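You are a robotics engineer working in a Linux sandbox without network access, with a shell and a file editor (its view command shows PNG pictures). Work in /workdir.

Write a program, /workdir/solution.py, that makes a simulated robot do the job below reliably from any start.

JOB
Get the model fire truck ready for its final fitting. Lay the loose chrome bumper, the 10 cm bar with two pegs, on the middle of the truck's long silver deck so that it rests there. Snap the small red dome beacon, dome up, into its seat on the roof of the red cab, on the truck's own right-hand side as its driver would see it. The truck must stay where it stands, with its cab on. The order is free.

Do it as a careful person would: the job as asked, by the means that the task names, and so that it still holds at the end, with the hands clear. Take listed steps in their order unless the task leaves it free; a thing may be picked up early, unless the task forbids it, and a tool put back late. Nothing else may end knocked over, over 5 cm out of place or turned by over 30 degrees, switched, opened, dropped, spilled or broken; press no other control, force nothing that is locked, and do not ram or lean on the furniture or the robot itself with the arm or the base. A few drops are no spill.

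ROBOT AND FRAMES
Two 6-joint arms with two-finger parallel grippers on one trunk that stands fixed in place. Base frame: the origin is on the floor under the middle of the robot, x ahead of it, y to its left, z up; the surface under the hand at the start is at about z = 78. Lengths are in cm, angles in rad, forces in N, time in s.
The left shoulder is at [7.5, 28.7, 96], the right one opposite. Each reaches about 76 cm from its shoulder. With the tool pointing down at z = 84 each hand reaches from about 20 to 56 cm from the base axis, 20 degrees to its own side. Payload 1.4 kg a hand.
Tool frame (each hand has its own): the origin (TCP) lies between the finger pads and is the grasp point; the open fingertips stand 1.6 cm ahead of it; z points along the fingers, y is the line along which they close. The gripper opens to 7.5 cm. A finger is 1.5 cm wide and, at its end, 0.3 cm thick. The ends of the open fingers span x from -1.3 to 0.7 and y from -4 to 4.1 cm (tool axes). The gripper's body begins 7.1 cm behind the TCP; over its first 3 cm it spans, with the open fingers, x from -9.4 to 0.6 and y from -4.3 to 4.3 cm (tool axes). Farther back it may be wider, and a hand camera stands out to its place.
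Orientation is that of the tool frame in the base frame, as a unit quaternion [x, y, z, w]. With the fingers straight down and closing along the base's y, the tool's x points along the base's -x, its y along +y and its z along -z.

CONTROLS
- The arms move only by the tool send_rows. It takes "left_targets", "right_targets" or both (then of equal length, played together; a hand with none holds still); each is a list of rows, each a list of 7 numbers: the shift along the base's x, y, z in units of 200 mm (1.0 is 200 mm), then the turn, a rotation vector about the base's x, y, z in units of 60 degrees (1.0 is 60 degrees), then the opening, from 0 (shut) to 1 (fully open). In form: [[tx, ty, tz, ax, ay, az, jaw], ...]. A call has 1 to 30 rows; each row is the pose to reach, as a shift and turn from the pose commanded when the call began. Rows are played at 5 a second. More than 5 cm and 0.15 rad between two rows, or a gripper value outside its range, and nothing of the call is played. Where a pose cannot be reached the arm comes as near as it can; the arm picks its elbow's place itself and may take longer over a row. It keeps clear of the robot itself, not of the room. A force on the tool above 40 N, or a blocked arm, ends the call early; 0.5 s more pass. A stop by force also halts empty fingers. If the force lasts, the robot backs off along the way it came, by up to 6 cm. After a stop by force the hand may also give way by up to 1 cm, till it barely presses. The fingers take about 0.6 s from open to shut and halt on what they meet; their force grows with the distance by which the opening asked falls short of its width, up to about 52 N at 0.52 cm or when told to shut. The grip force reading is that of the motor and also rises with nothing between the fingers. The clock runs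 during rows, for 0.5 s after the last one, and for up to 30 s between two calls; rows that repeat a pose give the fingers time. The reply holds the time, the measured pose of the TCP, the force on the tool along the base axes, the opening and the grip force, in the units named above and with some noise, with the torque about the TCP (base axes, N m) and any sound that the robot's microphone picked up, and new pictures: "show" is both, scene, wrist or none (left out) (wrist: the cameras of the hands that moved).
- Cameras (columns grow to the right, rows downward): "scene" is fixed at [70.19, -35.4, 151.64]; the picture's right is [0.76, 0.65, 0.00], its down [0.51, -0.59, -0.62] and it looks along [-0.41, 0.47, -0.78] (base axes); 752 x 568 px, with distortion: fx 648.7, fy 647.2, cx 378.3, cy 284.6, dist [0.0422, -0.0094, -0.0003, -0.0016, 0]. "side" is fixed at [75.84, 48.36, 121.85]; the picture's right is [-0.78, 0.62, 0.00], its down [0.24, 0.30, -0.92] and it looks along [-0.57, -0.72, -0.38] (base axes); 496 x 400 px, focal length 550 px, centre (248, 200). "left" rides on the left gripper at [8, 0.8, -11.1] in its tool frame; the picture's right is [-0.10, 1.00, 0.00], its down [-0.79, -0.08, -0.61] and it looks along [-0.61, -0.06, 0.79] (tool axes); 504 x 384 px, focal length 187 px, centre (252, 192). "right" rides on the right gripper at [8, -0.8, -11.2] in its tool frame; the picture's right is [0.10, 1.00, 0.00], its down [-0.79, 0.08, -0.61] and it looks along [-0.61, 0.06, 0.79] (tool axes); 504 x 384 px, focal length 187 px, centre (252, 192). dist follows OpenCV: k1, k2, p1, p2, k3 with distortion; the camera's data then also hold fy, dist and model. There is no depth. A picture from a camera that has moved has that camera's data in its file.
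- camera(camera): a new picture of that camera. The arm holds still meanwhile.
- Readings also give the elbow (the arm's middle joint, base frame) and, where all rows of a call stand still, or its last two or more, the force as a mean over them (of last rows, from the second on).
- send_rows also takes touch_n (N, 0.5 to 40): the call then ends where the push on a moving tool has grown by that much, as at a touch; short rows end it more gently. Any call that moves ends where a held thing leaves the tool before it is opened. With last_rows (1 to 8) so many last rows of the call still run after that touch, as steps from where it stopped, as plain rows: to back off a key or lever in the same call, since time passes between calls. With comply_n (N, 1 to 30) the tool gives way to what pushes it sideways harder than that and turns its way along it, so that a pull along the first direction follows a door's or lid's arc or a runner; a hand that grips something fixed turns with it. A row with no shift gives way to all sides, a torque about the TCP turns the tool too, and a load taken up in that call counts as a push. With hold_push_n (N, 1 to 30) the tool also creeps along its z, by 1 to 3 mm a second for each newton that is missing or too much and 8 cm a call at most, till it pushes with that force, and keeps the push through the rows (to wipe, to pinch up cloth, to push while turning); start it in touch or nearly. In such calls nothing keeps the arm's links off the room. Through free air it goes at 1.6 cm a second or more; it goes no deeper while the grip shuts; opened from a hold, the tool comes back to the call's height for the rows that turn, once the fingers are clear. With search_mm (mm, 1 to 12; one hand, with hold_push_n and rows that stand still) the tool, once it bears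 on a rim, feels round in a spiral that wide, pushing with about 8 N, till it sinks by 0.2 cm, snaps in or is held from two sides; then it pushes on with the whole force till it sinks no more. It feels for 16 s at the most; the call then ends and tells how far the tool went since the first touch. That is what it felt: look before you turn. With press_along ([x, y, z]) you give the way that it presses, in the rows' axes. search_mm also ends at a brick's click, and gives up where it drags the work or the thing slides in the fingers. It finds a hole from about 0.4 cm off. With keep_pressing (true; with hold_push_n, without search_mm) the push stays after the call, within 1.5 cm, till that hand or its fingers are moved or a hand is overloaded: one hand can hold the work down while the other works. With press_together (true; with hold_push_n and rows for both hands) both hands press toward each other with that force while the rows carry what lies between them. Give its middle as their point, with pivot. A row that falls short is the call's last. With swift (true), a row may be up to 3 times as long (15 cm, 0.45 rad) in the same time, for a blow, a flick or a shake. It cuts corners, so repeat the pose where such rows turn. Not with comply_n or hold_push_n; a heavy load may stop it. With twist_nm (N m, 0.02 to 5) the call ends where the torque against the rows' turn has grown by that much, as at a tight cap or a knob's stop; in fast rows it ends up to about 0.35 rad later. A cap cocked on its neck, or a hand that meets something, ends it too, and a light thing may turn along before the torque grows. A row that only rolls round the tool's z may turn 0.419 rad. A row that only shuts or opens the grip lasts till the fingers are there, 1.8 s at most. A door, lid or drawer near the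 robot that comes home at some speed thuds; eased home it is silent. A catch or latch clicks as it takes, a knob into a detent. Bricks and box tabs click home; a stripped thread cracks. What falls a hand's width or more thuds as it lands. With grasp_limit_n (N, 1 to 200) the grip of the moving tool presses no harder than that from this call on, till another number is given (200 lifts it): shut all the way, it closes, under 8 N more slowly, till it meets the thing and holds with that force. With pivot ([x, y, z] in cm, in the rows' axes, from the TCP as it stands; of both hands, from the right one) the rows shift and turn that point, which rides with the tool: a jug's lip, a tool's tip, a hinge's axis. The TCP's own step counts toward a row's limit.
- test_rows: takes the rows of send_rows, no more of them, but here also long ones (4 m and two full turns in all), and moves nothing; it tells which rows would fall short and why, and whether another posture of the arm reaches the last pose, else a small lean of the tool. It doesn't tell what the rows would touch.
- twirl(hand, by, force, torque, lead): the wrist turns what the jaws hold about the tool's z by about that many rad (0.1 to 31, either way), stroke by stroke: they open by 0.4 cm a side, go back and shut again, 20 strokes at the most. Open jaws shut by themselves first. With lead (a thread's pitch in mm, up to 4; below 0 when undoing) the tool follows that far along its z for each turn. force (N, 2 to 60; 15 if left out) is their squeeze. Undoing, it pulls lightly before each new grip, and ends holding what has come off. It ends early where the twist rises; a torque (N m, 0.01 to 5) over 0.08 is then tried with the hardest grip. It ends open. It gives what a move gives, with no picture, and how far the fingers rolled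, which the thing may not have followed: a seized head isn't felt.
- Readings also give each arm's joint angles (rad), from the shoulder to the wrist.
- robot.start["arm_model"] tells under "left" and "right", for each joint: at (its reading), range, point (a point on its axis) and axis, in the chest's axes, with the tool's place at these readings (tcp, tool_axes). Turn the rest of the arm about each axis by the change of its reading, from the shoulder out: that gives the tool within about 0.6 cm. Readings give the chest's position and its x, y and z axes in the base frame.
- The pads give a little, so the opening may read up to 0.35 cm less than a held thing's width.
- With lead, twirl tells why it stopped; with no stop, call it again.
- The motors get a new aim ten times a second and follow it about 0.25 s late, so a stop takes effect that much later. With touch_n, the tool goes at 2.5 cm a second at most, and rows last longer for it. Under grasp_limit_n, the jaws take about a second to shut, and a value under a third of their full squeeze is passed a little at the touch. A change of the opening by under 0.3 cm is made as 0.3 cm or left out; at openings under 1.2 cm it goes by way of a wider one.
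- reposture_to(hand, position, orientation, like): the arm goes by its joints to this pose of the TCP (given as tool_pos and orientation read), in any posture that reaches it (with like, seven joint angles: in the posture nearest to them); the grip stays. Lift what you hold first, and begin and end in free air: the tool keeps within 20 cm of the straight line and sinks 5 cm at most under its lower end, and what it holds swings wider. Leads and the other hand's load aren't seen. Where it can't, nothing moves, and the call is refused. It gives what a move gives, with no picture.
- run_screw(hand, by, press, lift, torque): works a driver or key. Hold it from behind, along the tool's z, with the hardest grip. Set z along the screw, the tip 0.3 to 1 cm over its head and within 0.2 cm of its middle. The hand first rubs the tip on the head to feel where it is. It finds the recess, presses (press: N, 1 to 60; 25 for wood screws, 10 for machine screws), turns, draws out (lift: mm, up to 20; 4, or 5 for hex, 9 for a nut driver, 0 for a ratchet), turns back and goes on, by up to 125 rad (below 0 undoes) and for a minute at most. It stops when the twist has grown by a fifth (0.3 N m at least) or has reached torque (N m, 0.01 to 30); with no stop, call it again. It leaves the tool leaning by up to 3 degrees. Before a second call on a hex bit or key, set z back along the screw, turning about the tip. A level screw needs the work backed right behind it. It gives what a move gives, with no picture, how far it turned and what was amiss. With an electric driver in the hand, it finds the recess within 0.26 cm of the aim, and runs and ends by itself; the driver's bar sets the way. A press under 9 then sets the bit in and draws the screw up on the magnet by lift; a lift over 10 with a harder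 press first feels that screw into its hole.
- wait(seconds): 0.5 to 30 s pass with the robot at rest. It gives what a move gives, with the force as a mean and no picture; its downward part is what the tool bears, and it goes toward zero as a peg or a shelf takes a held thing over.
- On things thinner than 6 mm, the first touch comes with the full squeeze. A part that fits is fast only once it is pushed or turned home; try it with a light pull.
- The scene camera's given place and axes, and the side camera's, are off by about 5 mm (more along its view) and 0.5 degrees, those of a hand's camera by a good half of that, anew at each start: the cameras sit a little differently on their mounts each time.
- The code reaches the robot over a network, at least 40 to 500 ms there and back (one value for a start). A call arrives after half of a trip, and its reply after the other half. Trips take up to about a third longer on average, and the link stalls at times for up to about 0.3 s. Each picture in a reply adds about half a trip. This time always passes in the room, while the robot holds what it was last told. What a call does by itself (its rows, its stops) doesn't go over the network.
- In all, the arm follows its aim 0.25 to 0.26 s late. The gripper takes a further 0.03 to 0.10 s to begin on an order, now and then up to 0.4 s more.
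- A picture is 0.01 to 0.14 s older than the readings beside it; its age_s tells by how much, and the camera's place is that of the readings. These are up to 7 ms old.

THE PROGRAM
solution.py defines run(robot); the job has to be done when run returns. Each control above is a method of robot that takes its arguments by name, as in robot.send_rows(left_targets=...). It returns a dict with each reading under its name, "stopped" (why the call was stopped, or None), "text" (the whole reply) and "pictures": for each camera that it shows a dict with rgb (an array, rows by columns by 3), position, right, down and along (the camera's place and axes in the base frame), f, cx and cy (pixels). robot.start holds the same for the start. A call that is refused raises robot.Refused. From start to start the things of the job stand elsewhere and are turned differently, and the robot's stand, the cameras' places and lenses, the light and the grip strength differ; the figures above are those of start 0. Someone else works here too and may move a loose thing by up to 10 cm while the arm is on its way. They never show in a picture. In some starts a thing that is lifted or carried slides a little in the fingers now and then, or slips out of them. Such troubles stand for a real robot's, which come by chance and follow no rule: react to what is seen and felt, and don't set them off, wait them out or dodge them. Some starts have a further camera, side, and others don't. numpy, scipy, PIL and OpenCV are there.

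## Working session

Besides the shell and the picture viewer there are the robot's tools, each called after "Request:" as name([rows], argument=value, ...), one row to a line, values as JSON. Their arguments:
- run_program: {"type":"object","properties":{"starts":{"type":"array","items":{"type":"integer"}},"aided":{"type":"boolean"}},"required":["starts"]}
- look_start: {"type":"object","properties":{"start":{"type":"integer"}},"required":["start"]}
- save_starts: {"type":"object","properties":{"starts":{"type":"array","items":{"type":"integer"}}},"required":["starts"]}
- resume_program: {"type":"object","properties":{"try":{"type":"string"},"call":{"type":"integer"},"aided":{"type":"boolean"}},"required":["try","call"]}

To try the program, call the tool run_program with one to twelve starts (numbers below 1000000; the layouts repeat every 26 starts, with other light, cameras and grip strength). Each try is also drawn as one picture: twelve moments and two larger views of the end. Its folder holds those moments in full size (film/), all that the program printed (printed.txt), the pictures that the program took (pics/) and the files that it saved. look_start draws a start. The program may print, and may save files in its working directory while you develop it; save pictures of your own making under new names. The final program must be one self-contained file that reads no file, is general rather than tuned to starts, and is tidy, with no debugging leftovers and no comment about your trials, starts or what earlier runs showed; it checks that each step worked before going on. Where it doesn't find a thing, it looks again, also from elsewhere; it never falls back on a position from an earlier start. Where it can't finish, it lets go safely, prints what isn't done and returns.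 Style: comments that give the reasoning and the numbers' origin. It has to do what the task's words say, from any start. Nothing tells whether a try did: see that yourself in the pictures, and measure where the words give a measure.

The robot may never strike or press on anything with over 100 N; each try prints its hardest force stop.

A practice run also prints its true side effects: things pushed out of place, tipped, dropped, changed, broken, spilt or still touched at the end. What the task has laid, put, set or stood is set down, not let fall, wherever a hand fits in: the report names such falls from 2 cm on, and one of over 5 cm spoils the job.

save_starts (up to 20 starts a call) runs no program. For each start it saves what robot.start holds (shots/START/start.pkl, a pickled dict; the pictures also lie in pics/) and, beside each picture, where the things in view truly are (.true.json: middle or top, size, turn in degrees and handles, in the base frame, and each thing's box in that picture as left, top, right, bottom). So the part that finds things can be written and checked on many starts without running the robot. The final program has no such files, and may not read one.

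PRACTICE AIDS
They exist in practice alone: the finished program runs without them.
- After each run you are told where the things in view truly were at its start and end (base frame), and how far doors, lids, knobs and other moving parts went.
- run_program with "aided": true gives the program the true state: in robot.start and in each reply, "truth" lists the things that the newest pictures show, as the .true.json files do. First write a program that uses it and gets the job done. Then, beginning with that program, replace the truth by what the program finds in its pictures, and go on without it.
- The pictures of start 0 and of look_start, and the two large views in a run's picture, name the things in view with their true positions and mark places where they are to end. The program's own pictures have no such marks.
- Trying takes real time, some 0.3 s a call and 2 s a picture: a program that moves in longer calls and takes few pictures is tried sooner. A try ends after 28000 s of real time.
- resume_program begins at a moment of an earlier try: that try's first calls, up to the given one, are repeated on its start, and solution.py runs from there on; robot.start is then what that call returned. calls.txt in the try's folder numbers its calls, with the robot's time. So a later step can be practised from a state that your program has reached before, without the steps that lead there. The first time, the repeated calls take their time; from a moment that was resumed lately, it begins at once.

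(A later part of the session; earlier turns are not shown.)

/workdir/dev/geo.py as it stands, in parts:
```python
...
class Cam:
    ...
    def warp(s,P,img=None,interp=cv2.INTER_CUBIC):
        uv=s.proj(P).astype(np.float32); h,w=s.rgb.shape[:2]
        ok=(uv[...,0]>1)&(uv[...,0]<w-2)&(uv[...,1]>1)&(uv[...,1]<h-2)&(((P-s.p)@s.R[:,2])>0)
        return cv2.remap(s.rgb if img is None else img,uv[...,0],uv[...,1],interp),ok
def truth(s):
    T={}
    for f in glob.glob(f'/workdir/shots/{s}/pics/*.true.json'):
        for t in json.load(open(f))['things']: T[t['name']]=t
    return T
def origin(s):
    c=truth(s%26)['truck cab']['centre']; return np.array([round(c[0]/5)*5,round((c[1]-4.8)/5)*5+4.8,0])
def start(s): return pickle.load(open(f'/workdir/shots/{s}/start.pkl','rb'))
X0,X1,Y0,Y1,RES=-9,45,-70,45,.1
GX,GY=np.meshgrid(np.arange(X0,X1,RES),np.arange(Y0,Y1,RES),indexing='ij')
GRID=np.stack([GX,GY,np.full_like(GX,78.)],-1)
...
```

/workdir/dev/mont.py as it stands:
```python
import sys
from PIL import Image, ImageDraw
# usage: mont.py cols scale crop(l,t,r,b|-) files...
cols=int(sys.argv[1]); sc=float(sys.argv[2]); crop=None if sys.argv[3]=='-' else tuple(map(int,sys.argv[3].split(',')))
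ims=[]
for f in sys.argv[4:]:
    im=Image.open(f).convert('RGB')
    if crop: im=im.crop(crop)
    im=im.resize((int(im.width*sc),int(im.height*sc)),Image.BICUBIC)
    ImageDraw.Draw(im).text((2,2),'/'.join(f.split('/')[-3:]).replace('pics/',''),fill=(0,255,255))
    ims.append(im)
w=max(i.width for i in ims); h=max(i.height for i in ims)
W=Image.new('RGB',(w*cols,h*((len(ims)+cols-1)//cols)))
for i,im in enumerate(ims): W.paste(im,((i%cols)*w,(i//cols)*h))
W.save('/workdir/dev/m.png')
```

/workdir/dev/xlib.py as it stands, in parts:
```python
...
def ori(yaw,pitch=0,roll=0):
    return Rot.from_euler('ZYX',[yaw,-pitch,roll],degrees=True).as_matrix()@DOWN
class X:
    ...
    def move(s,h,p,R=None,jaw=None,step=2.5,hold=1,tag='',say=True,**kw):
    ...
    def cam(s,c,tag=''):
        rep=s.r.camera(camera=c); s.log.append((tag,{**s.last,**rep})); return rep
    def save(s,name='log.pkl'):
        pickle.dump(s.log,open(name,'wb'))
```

View /workdir/dev/m.png

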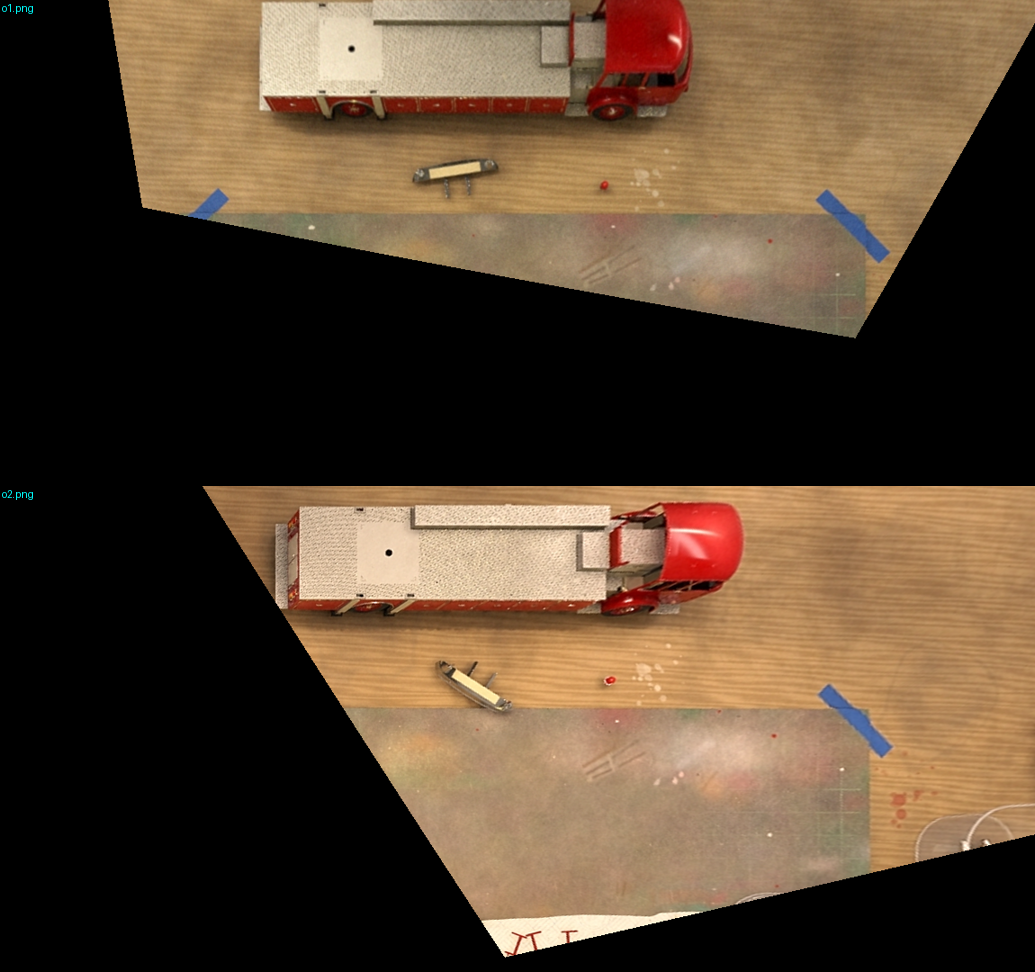

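```bash
cd /workdir/dev; cat >> geo.py <<'E'

ZMAT=78.2
def heights():
    G=GRID.copy(); G[...,2]=np.where((GX>15.0)&(GY<26)&(GY>-55),ZMAT,78.); return G
def hit_box(p,P,lo,hi):
    d=P-p; 
    with np.errstate(all='ignore'):
        a=(np.array(lo)-p)/d; b=(np.array(hi)-p)/d
    t0=np.minimum(a,b).max(-1); t1=np.maximum(a,b).min(-1)
    return (t0<t1)&(t0<1)&(t1>0)
def table_mask(c,P,im,ok,bump=None):
    m=ok&(P[...,0]>-6)&~hit_box(c.p,P,[-6,-42,77],[6,-5,85.8])&~hit_box(c.p,P,[-6,-9,77],[6,6.5,88.3])
    m&=(P[...,0]<38)&(P[...,1]<30)&(P[...,1]>-56)
    if bump is not None: m&=np.hypot(P[...,0]-bump[0],P[...,1]-bump[1])>7
    m&=np.hypot(P[...,0]-12,P[...,1]+2.8)>1.8
    g=cv2.GaussianBlur(im.astype(np.float32),(0,0),1.5); v=g.max(-1)
    if m.sum()<10: return m
    ref=np.percentile(v[m],75)
    bad=(v<.5*ref)|((g[...,0]<1.03*g[...,2])&(g[...,2]<1.3*g[...,0])&((v<.62*ref)|(v>1.35*ref)))
    bad=cv2.morphologyEx(bad.astype(np.uint8),cv2.MORPH_OPEN,np.ones((5,5)))
    return m&~(cv2.dilate(bad,np.ones((13,13)))>0)
def nblur(g,m,s):
    m=m.astype(np.float32); return cv2.GaussianBlur(g*m[...,None],(0,0),s)/(cv2.GaussianBlur(m,(0,0),s)[...,None]+1e-4)
def feat(g,m,a): return nblur(g,m,a)-nblur(g,m,3*a+3)
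def align(c,T,TM,levels=((4,8),(2,4),(2,2),(1,1.2)),bump=None,its=6,maxd=1e9):
    H=heights(); L=np.log(c.rgb.astype(np.float32)+12)
    for st,sig in levels:
        P=H[::st,::st]; t=cv2.GaussianBlur(T,(0,0),st*.4)[::st,::st] if st>1 else T
        for it in range(its):
            Ls=L
            g,ok=c.warp(P,Ls)
            if it in (0,3):
                im,_=c.warp(P); m=table_mask(c,P,im,ok,bump)&TM[::st,::st]&(np.linalg.norm(P-c.p,axis=-1)<maxd)
                if m.sum()<300: return -1,m
                ft=feat(t,m,sig/st); me=cv2.erode(m.astype(np.uint8),np.ones((3,3)))>0
                gx=np.gradient(ft,axis=0)[me]/(RES*st); gy=np.gradient(ft,axis=1)[me]/(RES*st); Q=P[me]; ft=ft[me]
            fi=feat(g,m&ok,sig/st)[me]
            gain=(fi*ft).sum()/(ft*ft).sum(); gain=np.clip(gain,.4,1.6); r=fi-gain*ft
            d=Q-c.p; D=np.zeros((len(Q),3,6)); D[:,:,:3]=np.eye(3)
            for k in range(3): D[:,:,3+k]=np.cross(np.eye(3)[k],d)
            D=D-d[:,:,None]/d[:,2][:,None,None]*D[:,2:3,:]
            J=gain*(gx[:,:,None]*D[:,None,0,:]+gy[:,:,None]*D[:,None,1,:])
            sc=1.5*np.median(abs(r))+1e-5; w=1/(1+((r*r).mean(1)/(3*sc)**2))
            J=J.reshape(-1,6); r=r.reshape(-1); w=np.repeat(w,3)
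            A=(J*w[:,None]).T@J; dx=np.linalg.solve(A+1e-6*np.diag(np.diag(A)),J.T@(w*r))
            c.p=c.p+dx[:3]; c.R=Rot.from_rotvec(dx[3:]).as_matrix()@c.R
            if np.abs(D@dx).mean()<.002 and it>0: break
    w=w.reshape(-1,3)
    return float((w*fi*ft).sum()/np.sqrt((w*fi*fi).sum()*(w*ft*ft).sum())),m
E
cat > o2.py <<'E'
from geo import *
import time
cams=[]
for s in range(40):
    d=start(s); c=Cam(d['pictures']['scene'],origin(s)); c.s=s; c.bump=np.array(truth(s%26)['chrome bumper']['centre'])-origin(s); cams.append(c)
def build(cs):
    H=heights(); S=np.zeros(H.shape,np.float32); W=np.zeros(H.shape[:2],np.float32); LO=S.copy()
    for c in cs:
        im,ok=c.warp(H); m=table_mask(c,H,im,ok,c.bump); g=np.log(im.astype(np.float32)+12)
        w=np.minimum(cv2.distanceTransform(m.astype(np.uint8),cv2.DIST_L2,3)/30,1)
        S+=(g-nblur(g,m,40))*w[...,None]; W+=w
    return S/(W[...,None]+1e-6),W>.2
T,TM=build(cams)
for it in range(6):
    t0=time.time()
    lv=((4,8),(2,4),(2,2)) if it<2 else ((2,2),(2,1.3))
    for c in cams: c.q,_=align(c,T,TM,lv,c.bump,its=5)
    qs=np.array([c.q for c in cams]); good=[c for c in cams if c.q>min(.6,np.median(qs))]
    def f(v):
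        R=Rot.from_rotvec([0,0,v[2]]).as_matrix(); o=np.array([0,0,78.])
        return np.concatenate([np.r_[((1+v[3])*R@(c.p-o)+o+[v[0],v[1],0]-c.p0)/.5,Rot.from_matrix(R@c.R@c.R0.T).as_rotvec()/.006] for c in good])
    v=least_squares(f,np.zeros(4),loss='soft_l1').x; R=Rot.from_rotvec([0,0,v[2]]).as_matrix(); o=np.array([0,0,78.])
    for c in cams: c.p=(1+v[3])*R@(c.p-o)+o+[v[0],v[1],0]; c.R=R@c.R
    T,TM=build(good)
    for c in cams:
        if c not in good: c.p,c.R=c.p0.copy(),c.R0.copy()
    print(it,len(good),v*100,qs,time.time()-t0,flush=True)
for c in good: print(c.s,round(c.q,2),(c.p-c.p0)@c.R0,np.degrees(Rot.from_matrix(c.R0.T@c.R).as_rotvec()))
pickle.dump((T,TM,{c.s:(c.p,c.R,c.q) for c in good}),open('ortho.pkl','wb'))
cv2.imwrite('m.png',np.clip(128+300*T[...,::-1],0,255)*TM[...,None])
E
python3 o2.py
```

```text
0 40 [-125.93   54.06   -0.28    1.17] [0.81 0.83 0.81 0.78 0.82 0.83 0.8  0.83 0.82 0.76 0.8  0.77 0.79 0.81 0.65 0.8  0.82 0.78 0.78 0.8  0.8  0.81 0.71 0.79 0.79 0.8  0.76 0.78 0.75 0.82 0.79 0.83 0.81 0.84 0.77 0.78 0.7  0.8  0.77
 0.76] 69.01775121688843
1 40 [22.88 12.44  0.09  0.08] [0.99 0.97 0.98 0.96 0.98 0.98 0.98 0.98 0.97 0.97 0.96 0.97 0.98 0.97 0.82 0.97 0.98 0.97 0.98 0.98 0.96 0.98 0.94 0.98 0.96 0.99 0.94 0.96 0.95 0.97 0.98 0.98 0.98 0.98 0.98 0.96 0.95 0.96 0.97
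 0.97] 55.70243716239929
2 40 [19.61  2.05 -0.   -0.06] [0.98 0.96 0.97 0.97 0.98 0.98 0.97 0.98 0.96 0.95 0.95 0.95 0.97 0.97 0.85 0.96 0.98 0.96 0.98 0.98 0.94 0.97 0.93 0.98 0.95 0.98 0.94 0.96 0.96 0.97 0.98 0.98 0.98 0.97 0.97 0.96 0.95 0.96 0.97
 0.97] 51.84470534324646
3 40 [ 8.06  2.06 -0.01  0.  ] [0.98 0.96 0.97 0.97 0.98 0.98 0.97 0.98 0.96 0.95 0.96 0.95 0.97 0.97 0.85 0.96 0.98 0.96 0.97 0.98 0.94 0.97 0.92 0.98 0.96 0.98 0.95 0.96 0.96 0.97 0.98 0.98 0.98 0.98 0.97 0.97 0.95 0.96 0.97
 0.96] 46.63834476470947
4 40 [ 4.22  1.14 -0.    0.01] [0.98 0.96 0.97 0.97 0.98 0.98 0.97 0.98 0.96 0.95 0.96 0.95 0.97 0.97 0.85 0.96 0.98 0.95 0.97 0.98 0.94 0.97 0.92 0.98 0.95 0.98 0.95 0.96 0.96 0.97 0.98 0.98 0.98 0.98 0.96 0.97 0.95 0.96 0.97
 0.96] 40.8113226890564
5 40 [2.34 0.99 0.   0.01] [0.98 0.96 0.97 0.97 0.98 0.98 0.97 0.98 0.96 0.95 0.96 0.95 0.97 0.97 0.86 0.96 0.98 0.95 0.97 0.98 0.94 0.97 0.92 0.98 0.96 0.98 0.95 0.96 0.96 0.97 0.97 0.98 0.98 0.98 0.96 0.97 0.95 0.96 0.97
 0.96] 39.55806016921997
0 0.98 [-0.22  0.58  0.75] [0.84 0.25 0.37]
1 0.96 [ 0.21 -0.27 -0.43] [ 0.11  0.37 -0.1 ]
2 0.97 [ 0.18  0.15 -0.07] [ 0.68 -0.46  0.46]
3 0.97 [ 0.12 -0.63 -0.14] [ 0.02  0.37 -0.08]
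4 0.98 [-0.08  0.08  0.01] [0.38 0.77 0.03]
5 0.98 [ 0.46 -0.29  0.97] [ 0.44  0.28 -0.11]
6 0.97 [-0.36 -0.05  0.53] [ 1.02 -0.01 -0.05]
7 0.98 [-0.2  -0.89  1.1 ] [0.87 0.12 0.72]
8 0.96 [ 0.75  0.65 -0.89] [ 0.    0.29 -0.09]
9 0.95 [ 0.56 -0.31  0.06] [-0.33 -0.41  0.84]
10 0.96 [ 0.29  0.38 -0.79] [0.18 0.78 0.63]
11 0.95 [0.78 0.37 0.79] [ 0.41 -0.78  0.12]
12 0.97 [ 0.23  1.21 -0.39] [0.8  0.16 0.15]
13 0.97 [ 0.63 -1.01 -0.66] [-0.56 -0.27  0.22]
14 0.86 [0.24 0.71 0.48] [ 0.31 -0.08  0.22]
15 0.96 [-0.43  0.59  0.19] [ 0.27  0.74 -0.13]
16 0.98 [ 0.1  -0.83 -0.41] [ 0.11  0.25 -0.03]
17 0.95 [-0.06  0.51  0.57] [ 1.42 -0.45  0.34]
18 0.97 [ 0.73 -0.39  0.17] [ 0.45 -0.56 -0.03]
19 0.98 [ 0.    0.67 -0.2 ] [ 0.1  -0.19 -0.06]
20 0.94 [ 0.66  0.91 -0.6 ] [0.45 0.05 0.66]
21 0.97 [-0.67  0.86 -0.3 ] [ 0.11  0.07 -0.11]
22 0.92 [ 0.33 -0.87 -1.32] [-0.44 -0.73  0.2 ]
23 0.98 [0.87 0.16 0.06] [-0.19 -0.89  0.05]
24 0.96 [ 0.33 -0.84 -0.27] [-0.13  0.19  0.24]
25 0.98 [0.27 0.63 0.7 ] [ 0.32 -0.04 -0.44]
26 0.95 [ 0.71 -0.2  -0.68] [-0.01  0.61  0.03]
27 0.96 [-0.32  0.63  1.34] [-0.1   0.69 -0.05]
28 0.96 [-0.66  0.38 -0.03] [0.52 0.14 0.11]
29 0.97 [ 0.28 -0.64 -0.38] [-0.02  0.15  0.23]
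30 0.97 [-0.77  0.06 -0.27] [ 0.94 -0.92 -0.1 ]
31 0.98 [-0.36 -0.42  0.06] [0.22 0.61 0.31]
32 0.98 [0.   0.65 0.2 ] [ 0.73 -0.69  0.67]
33 0.98 [ 0.08 -0.89  0.5 ] [-0.21  0.21 -0.57]
34 0.96 [ 0.32 -0.27 -0.19] [ 0.15 -0.6   0.68]
35 0.97 [ 1.   -0.09 -0.3 ] [ 0.18 -0.88  0.48]
36 0.95 [ 0.41 -0.99 -1.96] [-0.27 -0.38  0.35]
37 0.96 [0.22 0.14 1.16] [ 0.32  0.47 -0.24]
38 0.97 [ 1.18  0.33 -0.14] [ 0.8  -0.2   0.27]
39 0.96 [ 0.13 -0.53 -0.76] [ 0.18 -0.76  0.35][ WARN:0@331.179] global loadsave.cpp:1063 imwrite_ Unsupported depth image for selected encoder is fallbacked to CV_8U.
```

View /workdir/dev/m.png

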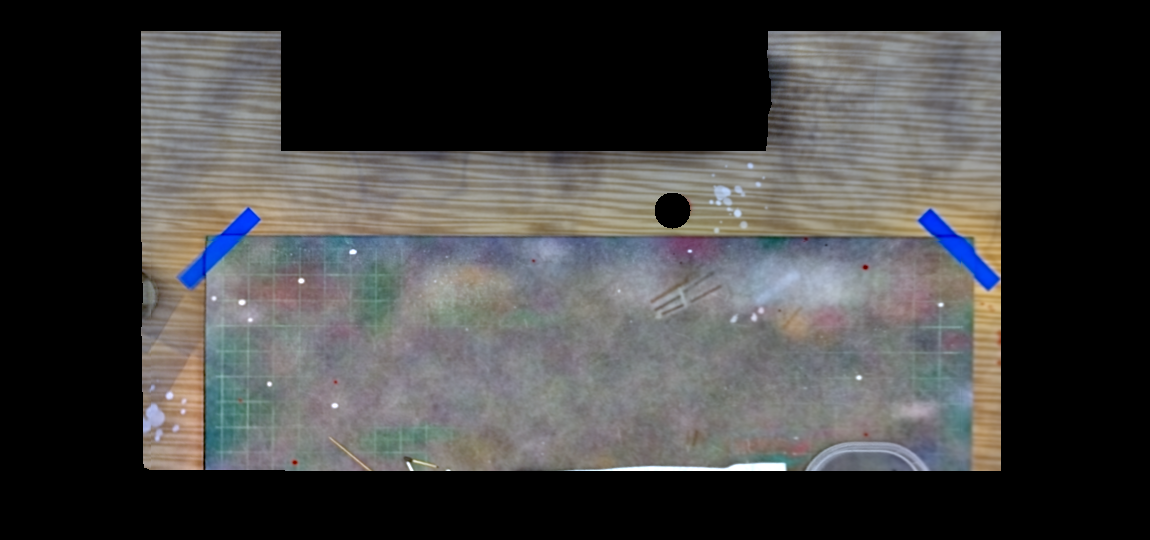

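```bash
cd /workdir/dev; cat >> geo.py <<'E'
def scene_cams():
    T,TM,C=pickle.load(open('/workdir/dev/ortho.pkl','rb')); out=[]
    for s,(p,R,q) in C.items():
        c=Cam(start(s)['pictures']['scene'],origin(s)); c.p,c.R,c.q,c.s=p,R,q,s
        c.bump=np.array(truth(s%26)['chrome bumper']['centre'])-origin(s); out.append(c)
    return out
def plane(x0,x1,y0,y1,z,res):
    a,b=np.meshgrid(np.arange(x0,x1,res),np.arange(y0,y1,res),indexing='ij'); return np.stack([a,b,np.full_like(a,z)],-1)
def ticks(im,x0,y0,res,step=1,col=(0,255,255)):
    im=np.ascontiguousarray(np.clip(im,0,255).astype(np.uint8)); h,w=im.shape[:2]
    for y in np.arange(np.ceil(y0/step)*step,y0+w*res,step):
        u=int(round((y-y0)/res)); cv2.line(im,(u,0),(u,6),col); cv2.putText(im,f'{y:g}',(u-6,17),0,.35,col)
    for x in np.arange(np.ceil(x0/step)*step,x0+h*res,step):
        v=int(round((x-x0)/res)); cv2.line(im,(0,v),(6,v),col); cv2.putText(im,f'{x:g}',(8,v+4),0,.35,col)
    return im
def show(im): cv2.imwrite('/workdir/dev/m.png',np.clip(im,0,255).astype(np.uint8)[...,::-1])
E
cat > o3.py <<'E'
from geo import *
cs=scene_cams(); out=[]
for z in (86.7,86.9,87.1,87.3):
    P=plane(-5.5,5.5,-6,6,z,.025); A=np.array([c.warp(P)[0] for c in cs]).astype(np.float32)
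    med=np.median(A,0); g=np.log(A[...,1]+10)+np.log(A[...,0]+10); g=np.array([abs(x-cv2.GaussianBlur(x,(0,0),8)) for x in g]); g=np.mean(np.minimum(g,.15),0)
    out.append(np.vstack([ticks(med*1.2,-5.5,-6,.025),ticks(np.repeat(g[...,None],3,-1)*2500,-5.5,-6,.025)]))
show(np.hstack(out))
E
python3 o3.py
```

```text
(no output)
```

View /workdir/dev/m.png

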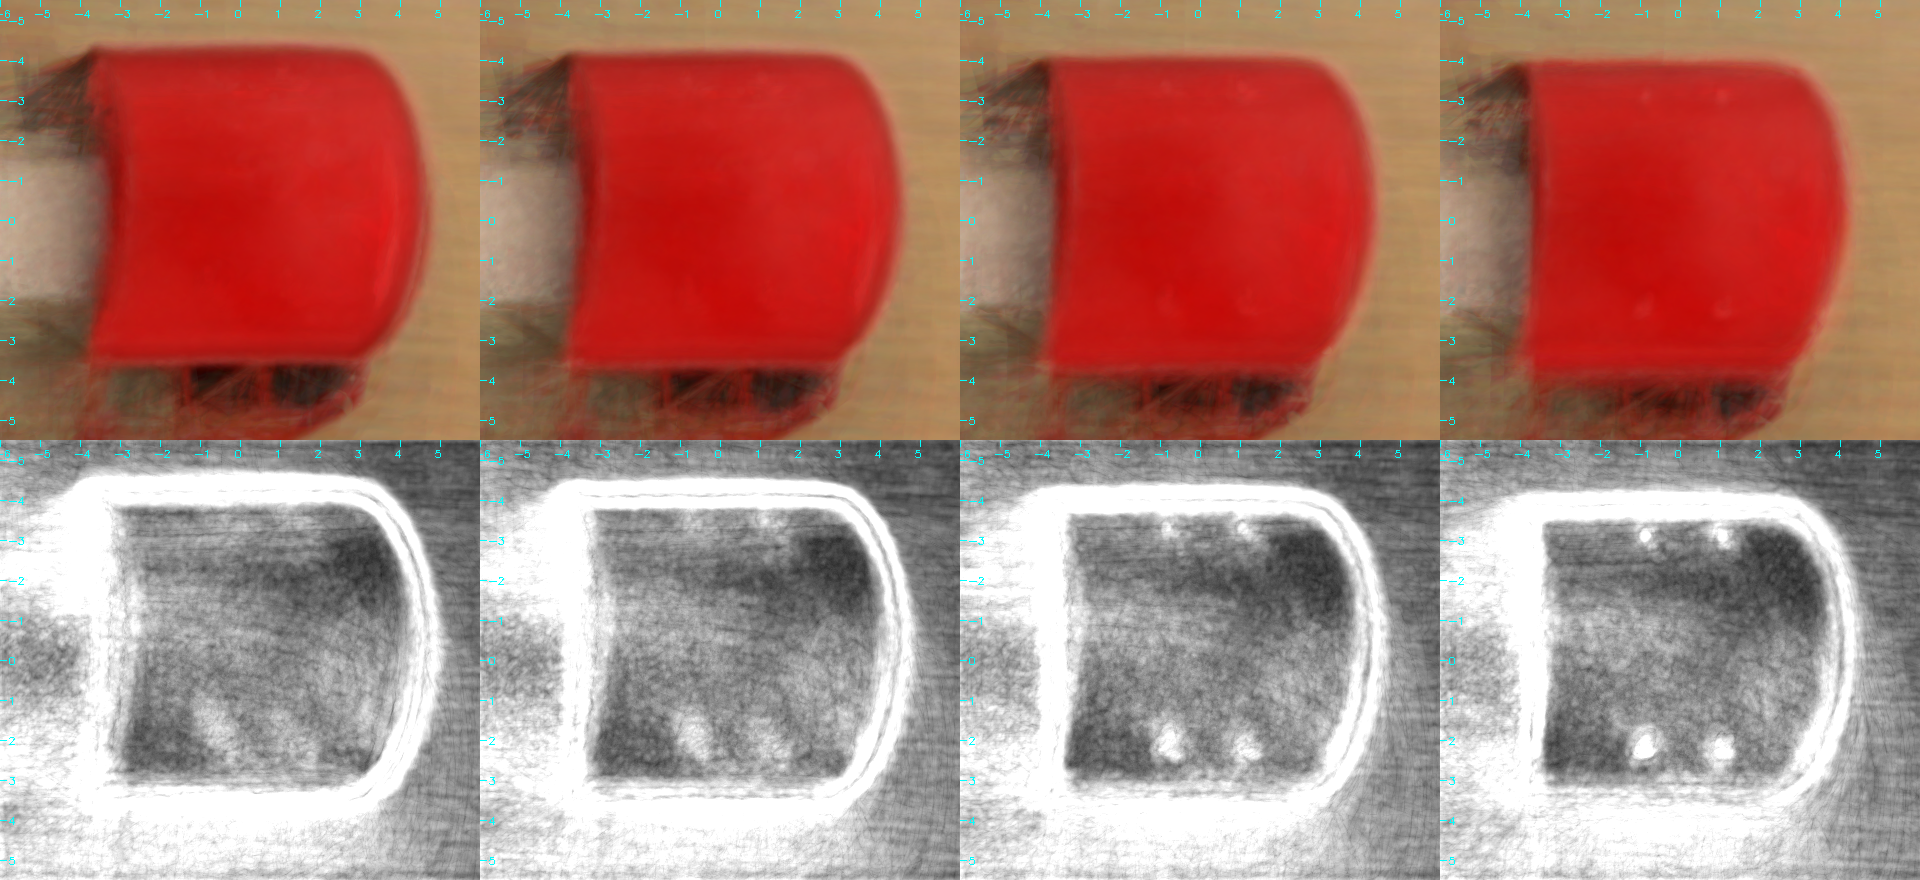

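```bash
cd /workdir; cat > dev/e2.py <<'E'
def run(robot):
    x=X(robot)
    try:
        T={t['name']:t for t in robot.start['truth']}
        c=np.array(T['truck cab']['centre']); c[2]=0
        def view(h,cp,R,tag,**kw):
            p=c+cp-R@np.array([8,.8 if h=='left' else -.8,-11.1])
            return x.move(h,p,R,tag=tag,show='wrist',hold=2,**kw)
        x.move('right',[28,-30,103],ori(0),tag='away')
        x.move('left',c+[0,0,100],ori(-20,10),tag='a',show='wrist')
        x.move('left',c+[10,0,95],ori(0,15),tag='a',show='wrist')
        view('left',[0,0,98],ori(0,15),'b')
        view('left',[0,0,95],ori(0,15),'c')
        view('left',[0,0,93],ori(0,15),'d')
        view('left',[1.5,0,92.5],ori(0,15),'e')
        view('left',[1.5,2,93],ori(-30,15),'f')
        view('left',[1.5,-3,93],ori(30,15),'g')
        view('left',[2,-5,94],ori(60,10),'h')
        view('left',[0,-5,96],ori(90,0),'i')
        view('left',[0,-5,102],ori(90,0),'j')
        view('left',[12,-13,98],ori(90,0),'k')
        view('left',[12,-13,94],ori(90,0),'k')
        view('left',[12,-7,92],ori(90,0),'l')
        view('left',[12,-7,102],ori(90,0),'l')
        view('left',[3,0,104],ori(0,10),'m')
        view('left',[0,8,102],ori(-90,0),'n')
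        view('left',[8,10,98],ori(-90,0),'o')
        view('left',[11,8,94],ori(-90,10),'o')
        view('left',[11,3,90],ori(-90,20),'o')
        view('left',[11,3,103],ori(-90,20),'o')
        x.move('left',[40,0,98],ori(0,0),jaw=.12,tag='p',show='both')
        x.move('right',[40,-14,100],ori(90,40),tag='p',show='both')
        x.move('right',[40,-9,99],ori(90,40),tag='p',show='both'); x.cam('left','p')
        x.move('left',[40,0,98],ori(-90,0),tag='p',show='wrist'); x.cam('right','p')
        x.move('left',[40,0,98],ori(-90,0),jaw=.5,hold=4,tag='p',show='wrist'); x.cam('right','p')
    finally:
        x.save()
E
cat dev/xlib.py dev/e2.py > solution.py
```

```text
(no output)
```

Request:
run_program(starts=[0], aided=true)

```text
start 0: the program ran to its end; ended at 53 s after 30 calls; force stops 0; side effects: none; picture: runs/005_start0/film.png
truly, at the start (base frame, cm): chrome bumper middle [51.4, -10.1, 79.4], turned 105.0 degrees; truck deck top [40.2, -13.8, 83.8], turned -90.0 degrees; truck cab middle [40.0, 4.8, 83.8], turned -90.0 degrees; front left wheel middle [35.8, 2.5, 80.1], turned to -0.0 degrees (shut 0.0, open 360.0); boom rest middle [40.0, -2.7, 85.1], turned -90.0 degrees; model fire truck middle [39.9, -12.9, 82.1], turned -90.0 degrees; rear left wheel middle [36.5, -25.4, 80.1], turned to -0.0 degrees (shut 0.0, open 360.0); front right wheel middle [44.2, 2.5, 80.1], turned to -0.0 degrees (shut 0.0, open 360.0); rear right wheel middle [43.4, -25.4, 80.1], turned to -0.0 degrees (shut 0.0, open 360.0); roof beacon middle [52.0, 2.0, 78.6], turned -90.0 degrees
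truly, at the end (base frame, cm): chrome bumper middle [51.4, -10.1, 79.4], turned 105.0 degrees; truck deck top [38.8, -16.0, 83.8], turned -82.0 degrees; truck cab middle [36.0, 2.2, 83.8], turned -81.0 degrees; boom rest middle [37.2, -4.9, 85.1], turned -82.0 degrees; front right wheel middle [40.7, 0.7, 80.1], turned to 28.5 degrees (shut 0.0, open 360.0); model fire truck middle [38.5, -15.1, 82.1], turned -82.0 degrees; roof beacon middle [52.0, 2.0, 78.6], turned -90.0 degrees; rear right wheel middle [43.6, -27.0, 80.1], turned to 17.0 degrees (shut 0.0, open 360.0); mirror stay middle [78.7, 10.0, 78.4], turned -90.0 degrees; mirror head middle [80.2, 8.0, 78.5], turned -90.0 degrees; mirror strut middle [81.3, 8.0, 78.5], turned -90.0 degrees; mirror stay middle [81.7, 6.6, 78.5], turned -90.0 degrees; mirror stay middle [82.0, 9.6, 78.5], turned -90.0 degrees; mirror head middle [82.4, 10.8, 78.5], turned -90.0 degrees; mirror strut middle [82.3, 11.8, 78.5], turned -90.0 degrees; mirror stay middle [83.9, 5.9, 78.5], turned -90.0 degrees
truly, parts that move: front left wheel turns from 0 (shut) to 360 (open) degrees: -0 at the start, -0 to 45.6 on the way, 45.6 at the end; rear left wheel turns from 0 (shut) to 360 (open) degrees: -0 at the start, -0 to 67.4 on the way, 67.4 at the end; front right wheel turns from 0 (shut) to 360 (open) degrees: -0 at the start, -0 to 28.5 on the way, 28.5 at the end; rear right wheel turns from 0 (shut) to 360 (open) degrees: -0 at the start, -0 to 17 on the way, 17 at the end; magnifier head turns from -15 (shut) to 60 (open) degrees: -0 at the start, -0 to -0 on the way, -0 at the end
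, -0.1] w 7.51 None
d left t 10.3 at [50.64  4.08 84.32] err [ 0.04  0.08 -0.03] [ 0.1  -0.06  0.13] F [4.9, -2.7, -0.9] w 7.51 None
e left t 11.7 at [52.52  3.78 85.43] err [ 0.42 -0.22  1.58] [-0.98 -2.14  0.45] F [-7.8, 3.5, -0.7] w 7.51 None
f left t 14.0 at [50.43  1.11 83.93] err [ 0.15  0.3  -0.42] [0.84 0.14 0.05] F [-2.9, 3.2, 0.4] w 7.51 None
g left t 17.3 at [50.53  6.07 83.3 ] err [-0.55 -0.34 -1.05] [-0.4   1.6  -0.89] F [-0.1, -0.5, -1.0] w 7.51 None
h left t 19.6 at [47.85  7.99 84.48] err [0.25 0.1  0.02] [ 1.03 -0.54  0.04] F [3.4, -2.0, -1.0] w 7.51 None
i left t 21.9 at [40.98  8.19 85.06] err [0.18 0.39 0.16] [ 0.57 -0.24  0.4 ] F [3.6, -2.1, -0.3] w 7.51 None
j left t 23.6 at [40.54  7.87 90.66] err [-0.26  0.07 -0.24] [0.   0.49 0.32] F [0.4, 0.4, -1.1] w 7.51 None
k left t 25.6 at [50.55  1.54 88.79] err [-2.25  1.74  1.89] [-0.81 -0.97 -0.49] F [-7.8, 3.9, -1.4] w 7.51 None
k left t 26.7 at [51.79  0.81 85.8 ] err [-1.01  1.01  2.9 ] [-0.81 -0.81 -0.65] F [-6.2, 1.9, 0.3] w 7.51 None
l left t 28.4 at [52.42  5.23 80.14] err [-0.38 -0.57 -0.76] [-0.08  0.73 -0.16] F [7.7, -3.0, -0.2] w 7.51 None
l left t 29.9 at [52.59  5.64 87.96] err [-0.21 -0.16 -2.94] [-0.32  0.16 -0.16] F [-1.5, 0.4, -0.4] w 7.51 None
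m left t 31.1 at [52.48  5.75 88.52] err [-0.33  1.75 -5.94] [-8.12  7.74 84.18] F [2.7, -1.2, 0.3] w 7.51 None
n left t 33.6 at [48.59  6.   88.99] err [ 9.39  1.2  -1.91] [ -1.3   -0.1  125.27] F [-2.7, 1.7, -1.2] w 7.51 None
o left t 34.7 at [48.28  6.16 88.5 ] err [ 1.08 -0.64  1.6 ] [ -1.65  -0.29 116.82] F [2.4, -1.8, 1.1] w 7.51 None
o left t 36.5 at [48.59  5.69 88.32] err [-1.61  2.7   3.86] [ 2.63  7.58 93.97] F [-4.2, 2.0, 0.5] w 7.51 None
o left t 40.4 at [49.66 -2.33 82.86] err [-0.54  1.18  0.55] [ 2.01  1.65 11.25] F [-2.4, 2.4, 1.3] w 7.51 None
o left t 41.3 at [49.78 -2.44 83.61] err [ -0.42   1.07 -11.7 ] [ 1.43  1.   10.79] F [-2.5, 2.0, 2.0] w 7.51 None
p left t 43.8 at [43.71 -0.89 90.24] err [ 3.71 -0.89 -7.76] [ -6.87  -5.24 -34.23] F [5.5, -3.9, 0.2] w 0.81 None
p right t 48.2 at [ 39.9  -14.36 100.17] err [-0.1  -0.36  0.17] [-0.13 -0.11 -0.64] F [-3.3, -0.2, -2.7] w 7.51 None
p right t 49.8 at [39.8  -8.97 99.16] err [-0.2   0.03  0.16] [0.71 0.18 0.93] F [-3.8, -1.0, -1.6] w 7.51 None
p left t 51.2 at [43.18 -0.79 90.96] err [ 3.18 -0.79 -7.04] [-8.13  0.75 50.69] F [2.6, -3.0, -0.2] w 0.81 None
p left t 52.4 at [43.08 -0.72 91.34] err [ 3.08 -0.72 -6.66] [-8.18  0.33 47.75] F [2.5, -1.2, 0.3] w 3.7 None
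```

```bash
cd /workdir; head -8 runs/005_start0/printed.txt | cut -c1-200; python3 - <<'E'
import pickle
L=pickle.load(open('runs/005_start0/log.pkl','rb'))
for i,(t,r) in enumerate(L):
    ex=[l for l in r['text'].split('\n') if not l.startswith(('left_','right_','chest','time_s'))]
    cab=[q['centre'] for q in r.get('truth',[]) if q['name']=='truck cab']
    print(i,t,r['left_joint angles'],cab,ex if 5<i<24 else '')
E
P=runs/005_start0/pics; ls $P | grep png | tr '\n' ' '
```

```text
away right t 2.0 at [ 28.29 -29.93 102.89] err [ 0.29  0.07 -0.11] [ 0.    0.34 -0.23] F [2.4, 1.0, 2.0] w 7.51 None
a left t 4.1 at [ 39.88   4.56 100.38] err [-0.12 -0.24  0.38] [-0.59 -0.03  0.18] F [-5.9, 3.3, -3.7] w 7.51 None
a left t 5.8 at [47.89  4.82 95.8 ] err [-2.11  0.02  0.8 ] [ 0.03  0.86 -4.62] F [-1.8, 0.5, -0.3] w 7.51 None
b left t 7.5 at [50.53  4.12 89.48] err [-0.07  0.12  0.13] [0.21 0.18 0.14] F [-3.7, 1.1, -0.5] w 7.51 None
c left t 9.0 at [50.45  4.17 85.22] err [-0.15  0.17 -1.13] [0.67 0.75 0.2 ] F [6.3, -4.5, -0.1] w 7.51 None
d left t 10.3 at [50.64  4.08 84.32] err [ 0.04  0.08 -0.03] [ 0.1  -0.06  0.13] F [4.9, -2.7, -0.9] w 7.51 None
e left t 11.7 at [52.52  3.78 85.43] err [ 0.42 -0.22  1.58] [-0.98 -2.14  0.45] F [-7.8, 3.5, -0.7] w 7.51 None
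f left t 14.0 at [50.43  1.11 83.93] err [ 0.15  0.3  -0.42] [0.84 0.14 0.05] F [-2.9, 3.2, 0.4] w 7.51 None
0 away [0.726, 0.202, 0.0, 1.573, 1.363, 1.562, 0.723] [[40.0, 4.8, 83.8]] 
1 a [0.632, 0.679, 0.0, 0.799, 1.491, 1.611, 0.283] [[40.0, 4.8, 83.8]] 
2 a [0.539, 1.012, 0.0, 0.38, 1.527, 1.679, 0.447] [[40.0, 4.8, 83.8]] 
3 b [0.527, 1.08, 0.0, 0.511, 1.328, 1.702, 0.515] [[40.0, 4.8, 83.8]] 
4 c [0.529, 1.052, 0.0, 0.735, 1.145, 1.705, 0.517] [[40.0, 4.8, 83.8]] 
5 d [0.527, 1.033, 0.0, 0.808, 1.072, 1.703, 0.515] [[40.0, 4.8, 83.8]] 
6 e [0.515, 1.103, 0.0, 0.635, 1.136, 1.703, 0.506] [[40.0, 4.8, 83.8]] ["left joints allow a turn about the tool's z of: [2.618, -1.571]"]
7 f [0.579, 1.154, 0.0, 0.595, 1.143, 1.597, 0.052] [[40.0, 4.8, 83.8]] ["left joints allow a turn about the tool's z of: [2.094, -1.92]"]
8 g [0.487, 1.042, 0.0, 0.827, 1.15, 1.77, 0.983] [[40.0, 4.8, 83.8]] ["left joints allow a turn about the tool's z of: [3.142, -1.047]"]
9 h [0.461, 0.876, 0.0, 1.087, 1.166, 1.765, 1.508] [[40.0, 4.8, 83.8]] ["left joints allow a turn about the tool's z of: [3.665, -0.524]"]
10 i [0.466, 0.546, 0.0, 1.649, 0.949, 1.581, 2.046] [[36.0, 2.2, 83.8]] ["left joints allow a turn about the tool's z of: [4.189, 0.0]"]
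11 j [0.473, 0.48, 0.0, 1.518, 1.15, 1.567, 2.049] [[36.0, 2.2, 83.8]] ["left joints allow a turn about the tool's z of: [4.189, 0.0]"]
12 k [0.494, 1.077, 0.0, 0.564, 1.477, 1.567, 2.054] [[36.0, 2.2, 83.8]] ['left hand out of reach, approached as far as the arm can: row 6 (row 6: joint 6 at its end (1 is at the shoulder); short by 1.1 cm and 0.017 rad)', "left joints allow a turn about the tool's z of: [0.175, 0.0]"]
13 k [0.494, 1.241, 0.0, 0.361, 1.52, 1.564, 2.053] [[36.0, 2.2, 83.8]] ['left hand out of reach, approached as far as the arm can: row 2 (row 2: joint 4, 6 at its end (1 is at the shoulder); short by 0.9 cm and 0.017 rad)', "left joints allow a turn about the tool's z of: [0.0, 0.0]"]
14 l [0.41, 1.134, 0.0, 0.796, 1.222, 1.564, 1.977] [[36.0, 2.2, 83.8]] ["left joints allow a turn about the tool's z of: [0.349, 0.0]"]
15 l [0.401, 1.141, 0.0, 0.469, 1.531, 1.564, 1.97] [[36.0, 2.2, 83.8]] ['left hand out of reach, approached as far as the arm can: row 4 (row 4: joint 4 at its end (1 is at the shoulder); short by 0.9 cm and 0.0 rad)', "left joints allow a turn about the tool's z of: [0.0, 0.0]"]
16 m [0.401, 1.134, 0.0, 0.461, 1.532, 1.573, 1.876] [[36.0, 2.2, 83.8]] ['left hand out of reach, approached as far as the arm can: row 2 (row 2: joint 4 at its end (1 is at the shoulder); short by 0.5 cm and 0.105 rad)', "left joints allow a turn about the tool's z of: [0.0, -0.175]"]
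17 n [0.435, 1.134, 0.0, 0.44, 1.548, 1.573, 1.052] [[36.0, 2.2, 83.8]] ['left hand out of reach, approached as far as the arm can: row 9 (row 9: joint 4 at its end (1 is at the shoulder); short by 0.4 cm and 0.105 rad)', "left joints allow a turn about the tool's z of: [0.0, -0.873]"]
18 o [0.443, 1.129, 0.0, 0.469, 1.518, 1.573, 0.911] [[36.0, 2.2, 83.8]] ['left hand out of reach, approached as far as the arm can: row 2 (row 2: joint 4 at its end (1 is at the shoulder); short by 0.2 cm and 0.052 rad)', "left joints allow a turn about the tool's z of: [0.0, -1.047]"]
19 o [0.468, 1.213, 0.0, 0.305, 1.546, 1.559, 0.546] [[36.0, 2.2, 83.8]] ['left hand out of reach, approached as far as the arm can: row 5 (row 5: joint 4 at its end (1 is at the shoulder); short by 0.4 cm and 0.105 rad)', "left joints allow a turn about the tool's z of: [0.0, -1.396]"]
20 o [0.621, 1.318, 0.0, 0.307, 1.302, 1.342, -0.724] [[36.0, 2.2, 83.8]] ["left hand out of reach, approached as far as the arm can: row 16 (row 16: the arm can't take that pose from this posture; short by 0.8 cm and 0.105 rad)", "left joints allow a turn about the tool's z of: [1.222, 0.0]"]
21 o [0.62, 1.316, 0.0, 0.281, 1.316, 1.339, -0.733] [[36.0, 2.2, 83.8]] ["left hand out of reach, approached as far as the arm can: row 1 (row 1: the arm can't take that pose from this posture; short by 1.9 cm and 0.035 rad)", "left joints allow a turn about the tool's z of: [1.222, 0.0]"]
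22 p [0.653, 1.141, 0.0, 0.365, 1.51, 1.491, 0.059] [[36.0, 2.2, 83.8]] ['left hand out of reach, approached as far as the arm can: row 9 (row 9: joint 4 at its end (1 is at the shoulder); short by 0.6 cm and 0.052 rad)', "left joints allow a turn about the tool's z of: [2.094, -1.92]"]
23 p [0.653, 1.134, 0.0, 0.377, 1.503, 1.491, 0.059] [[36.0, 2.2, 83.8]] ["right joints allow a turn about the tool's z of: [3.491, -0.698]"]
24 p [0.654, 1.134, 0.0, 0.379, 1.503, 1.491, 0.059] [[36.0, 2.2, 83.8]] 
25 p [0.654, 1.134, 0.0, 0.379, 1.503, 1.491, 0.059] [[36.0, 2.2, 83.8]] 
26 p [0.667, 1.129, 0.0, 0.356, 1.536, 1.497, -0.014] [[36.0, 2.2, 83.8]] 
27 p [0.667, 1.129, 0.0, 0.356, 1.536, 1.497, -0.014] [[36.0, 2.2, 83.8]] 
28 p [0.674, 1.126, 0.0, 0.347, 1.548, 1.503, -0.059] [[36.0, 2.2, 83.8]] 
29 p [0.674, 1.126, 0.0, 0.347, 1.548, 1.503, -0.059] [[36.0, 2.2, 83.8]] 
000_left.png 000_right.png 000_scene.png 000_side.png 002_left.png 003_left.png 005_left.png 006_left.png 007_left.png 008_left.png 010_left.png 011_left.png 013_left.png 014_left.png 015_left.png 017_left.png 018_left.png 019_left.png 020_left.png 022_left.png 023_left.png 024_left.png 025_left.png 027_left.png 028_left.png 029_left.png 029_scene.png 030_right.png 030_scene.png 031_right.png 031_scene.png 032_left.png 033_left.png 034_right.png 035_left.png 036_right.png 
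```

```bash
cd /workdir; P=runs/005_start0/pics; python3 dev/mont.py 2 2.4 80,0,430,200 $P/007_left.png $P/008_left.png $P/010_left.png $P/011_left.png
```

```text
(no output)
```

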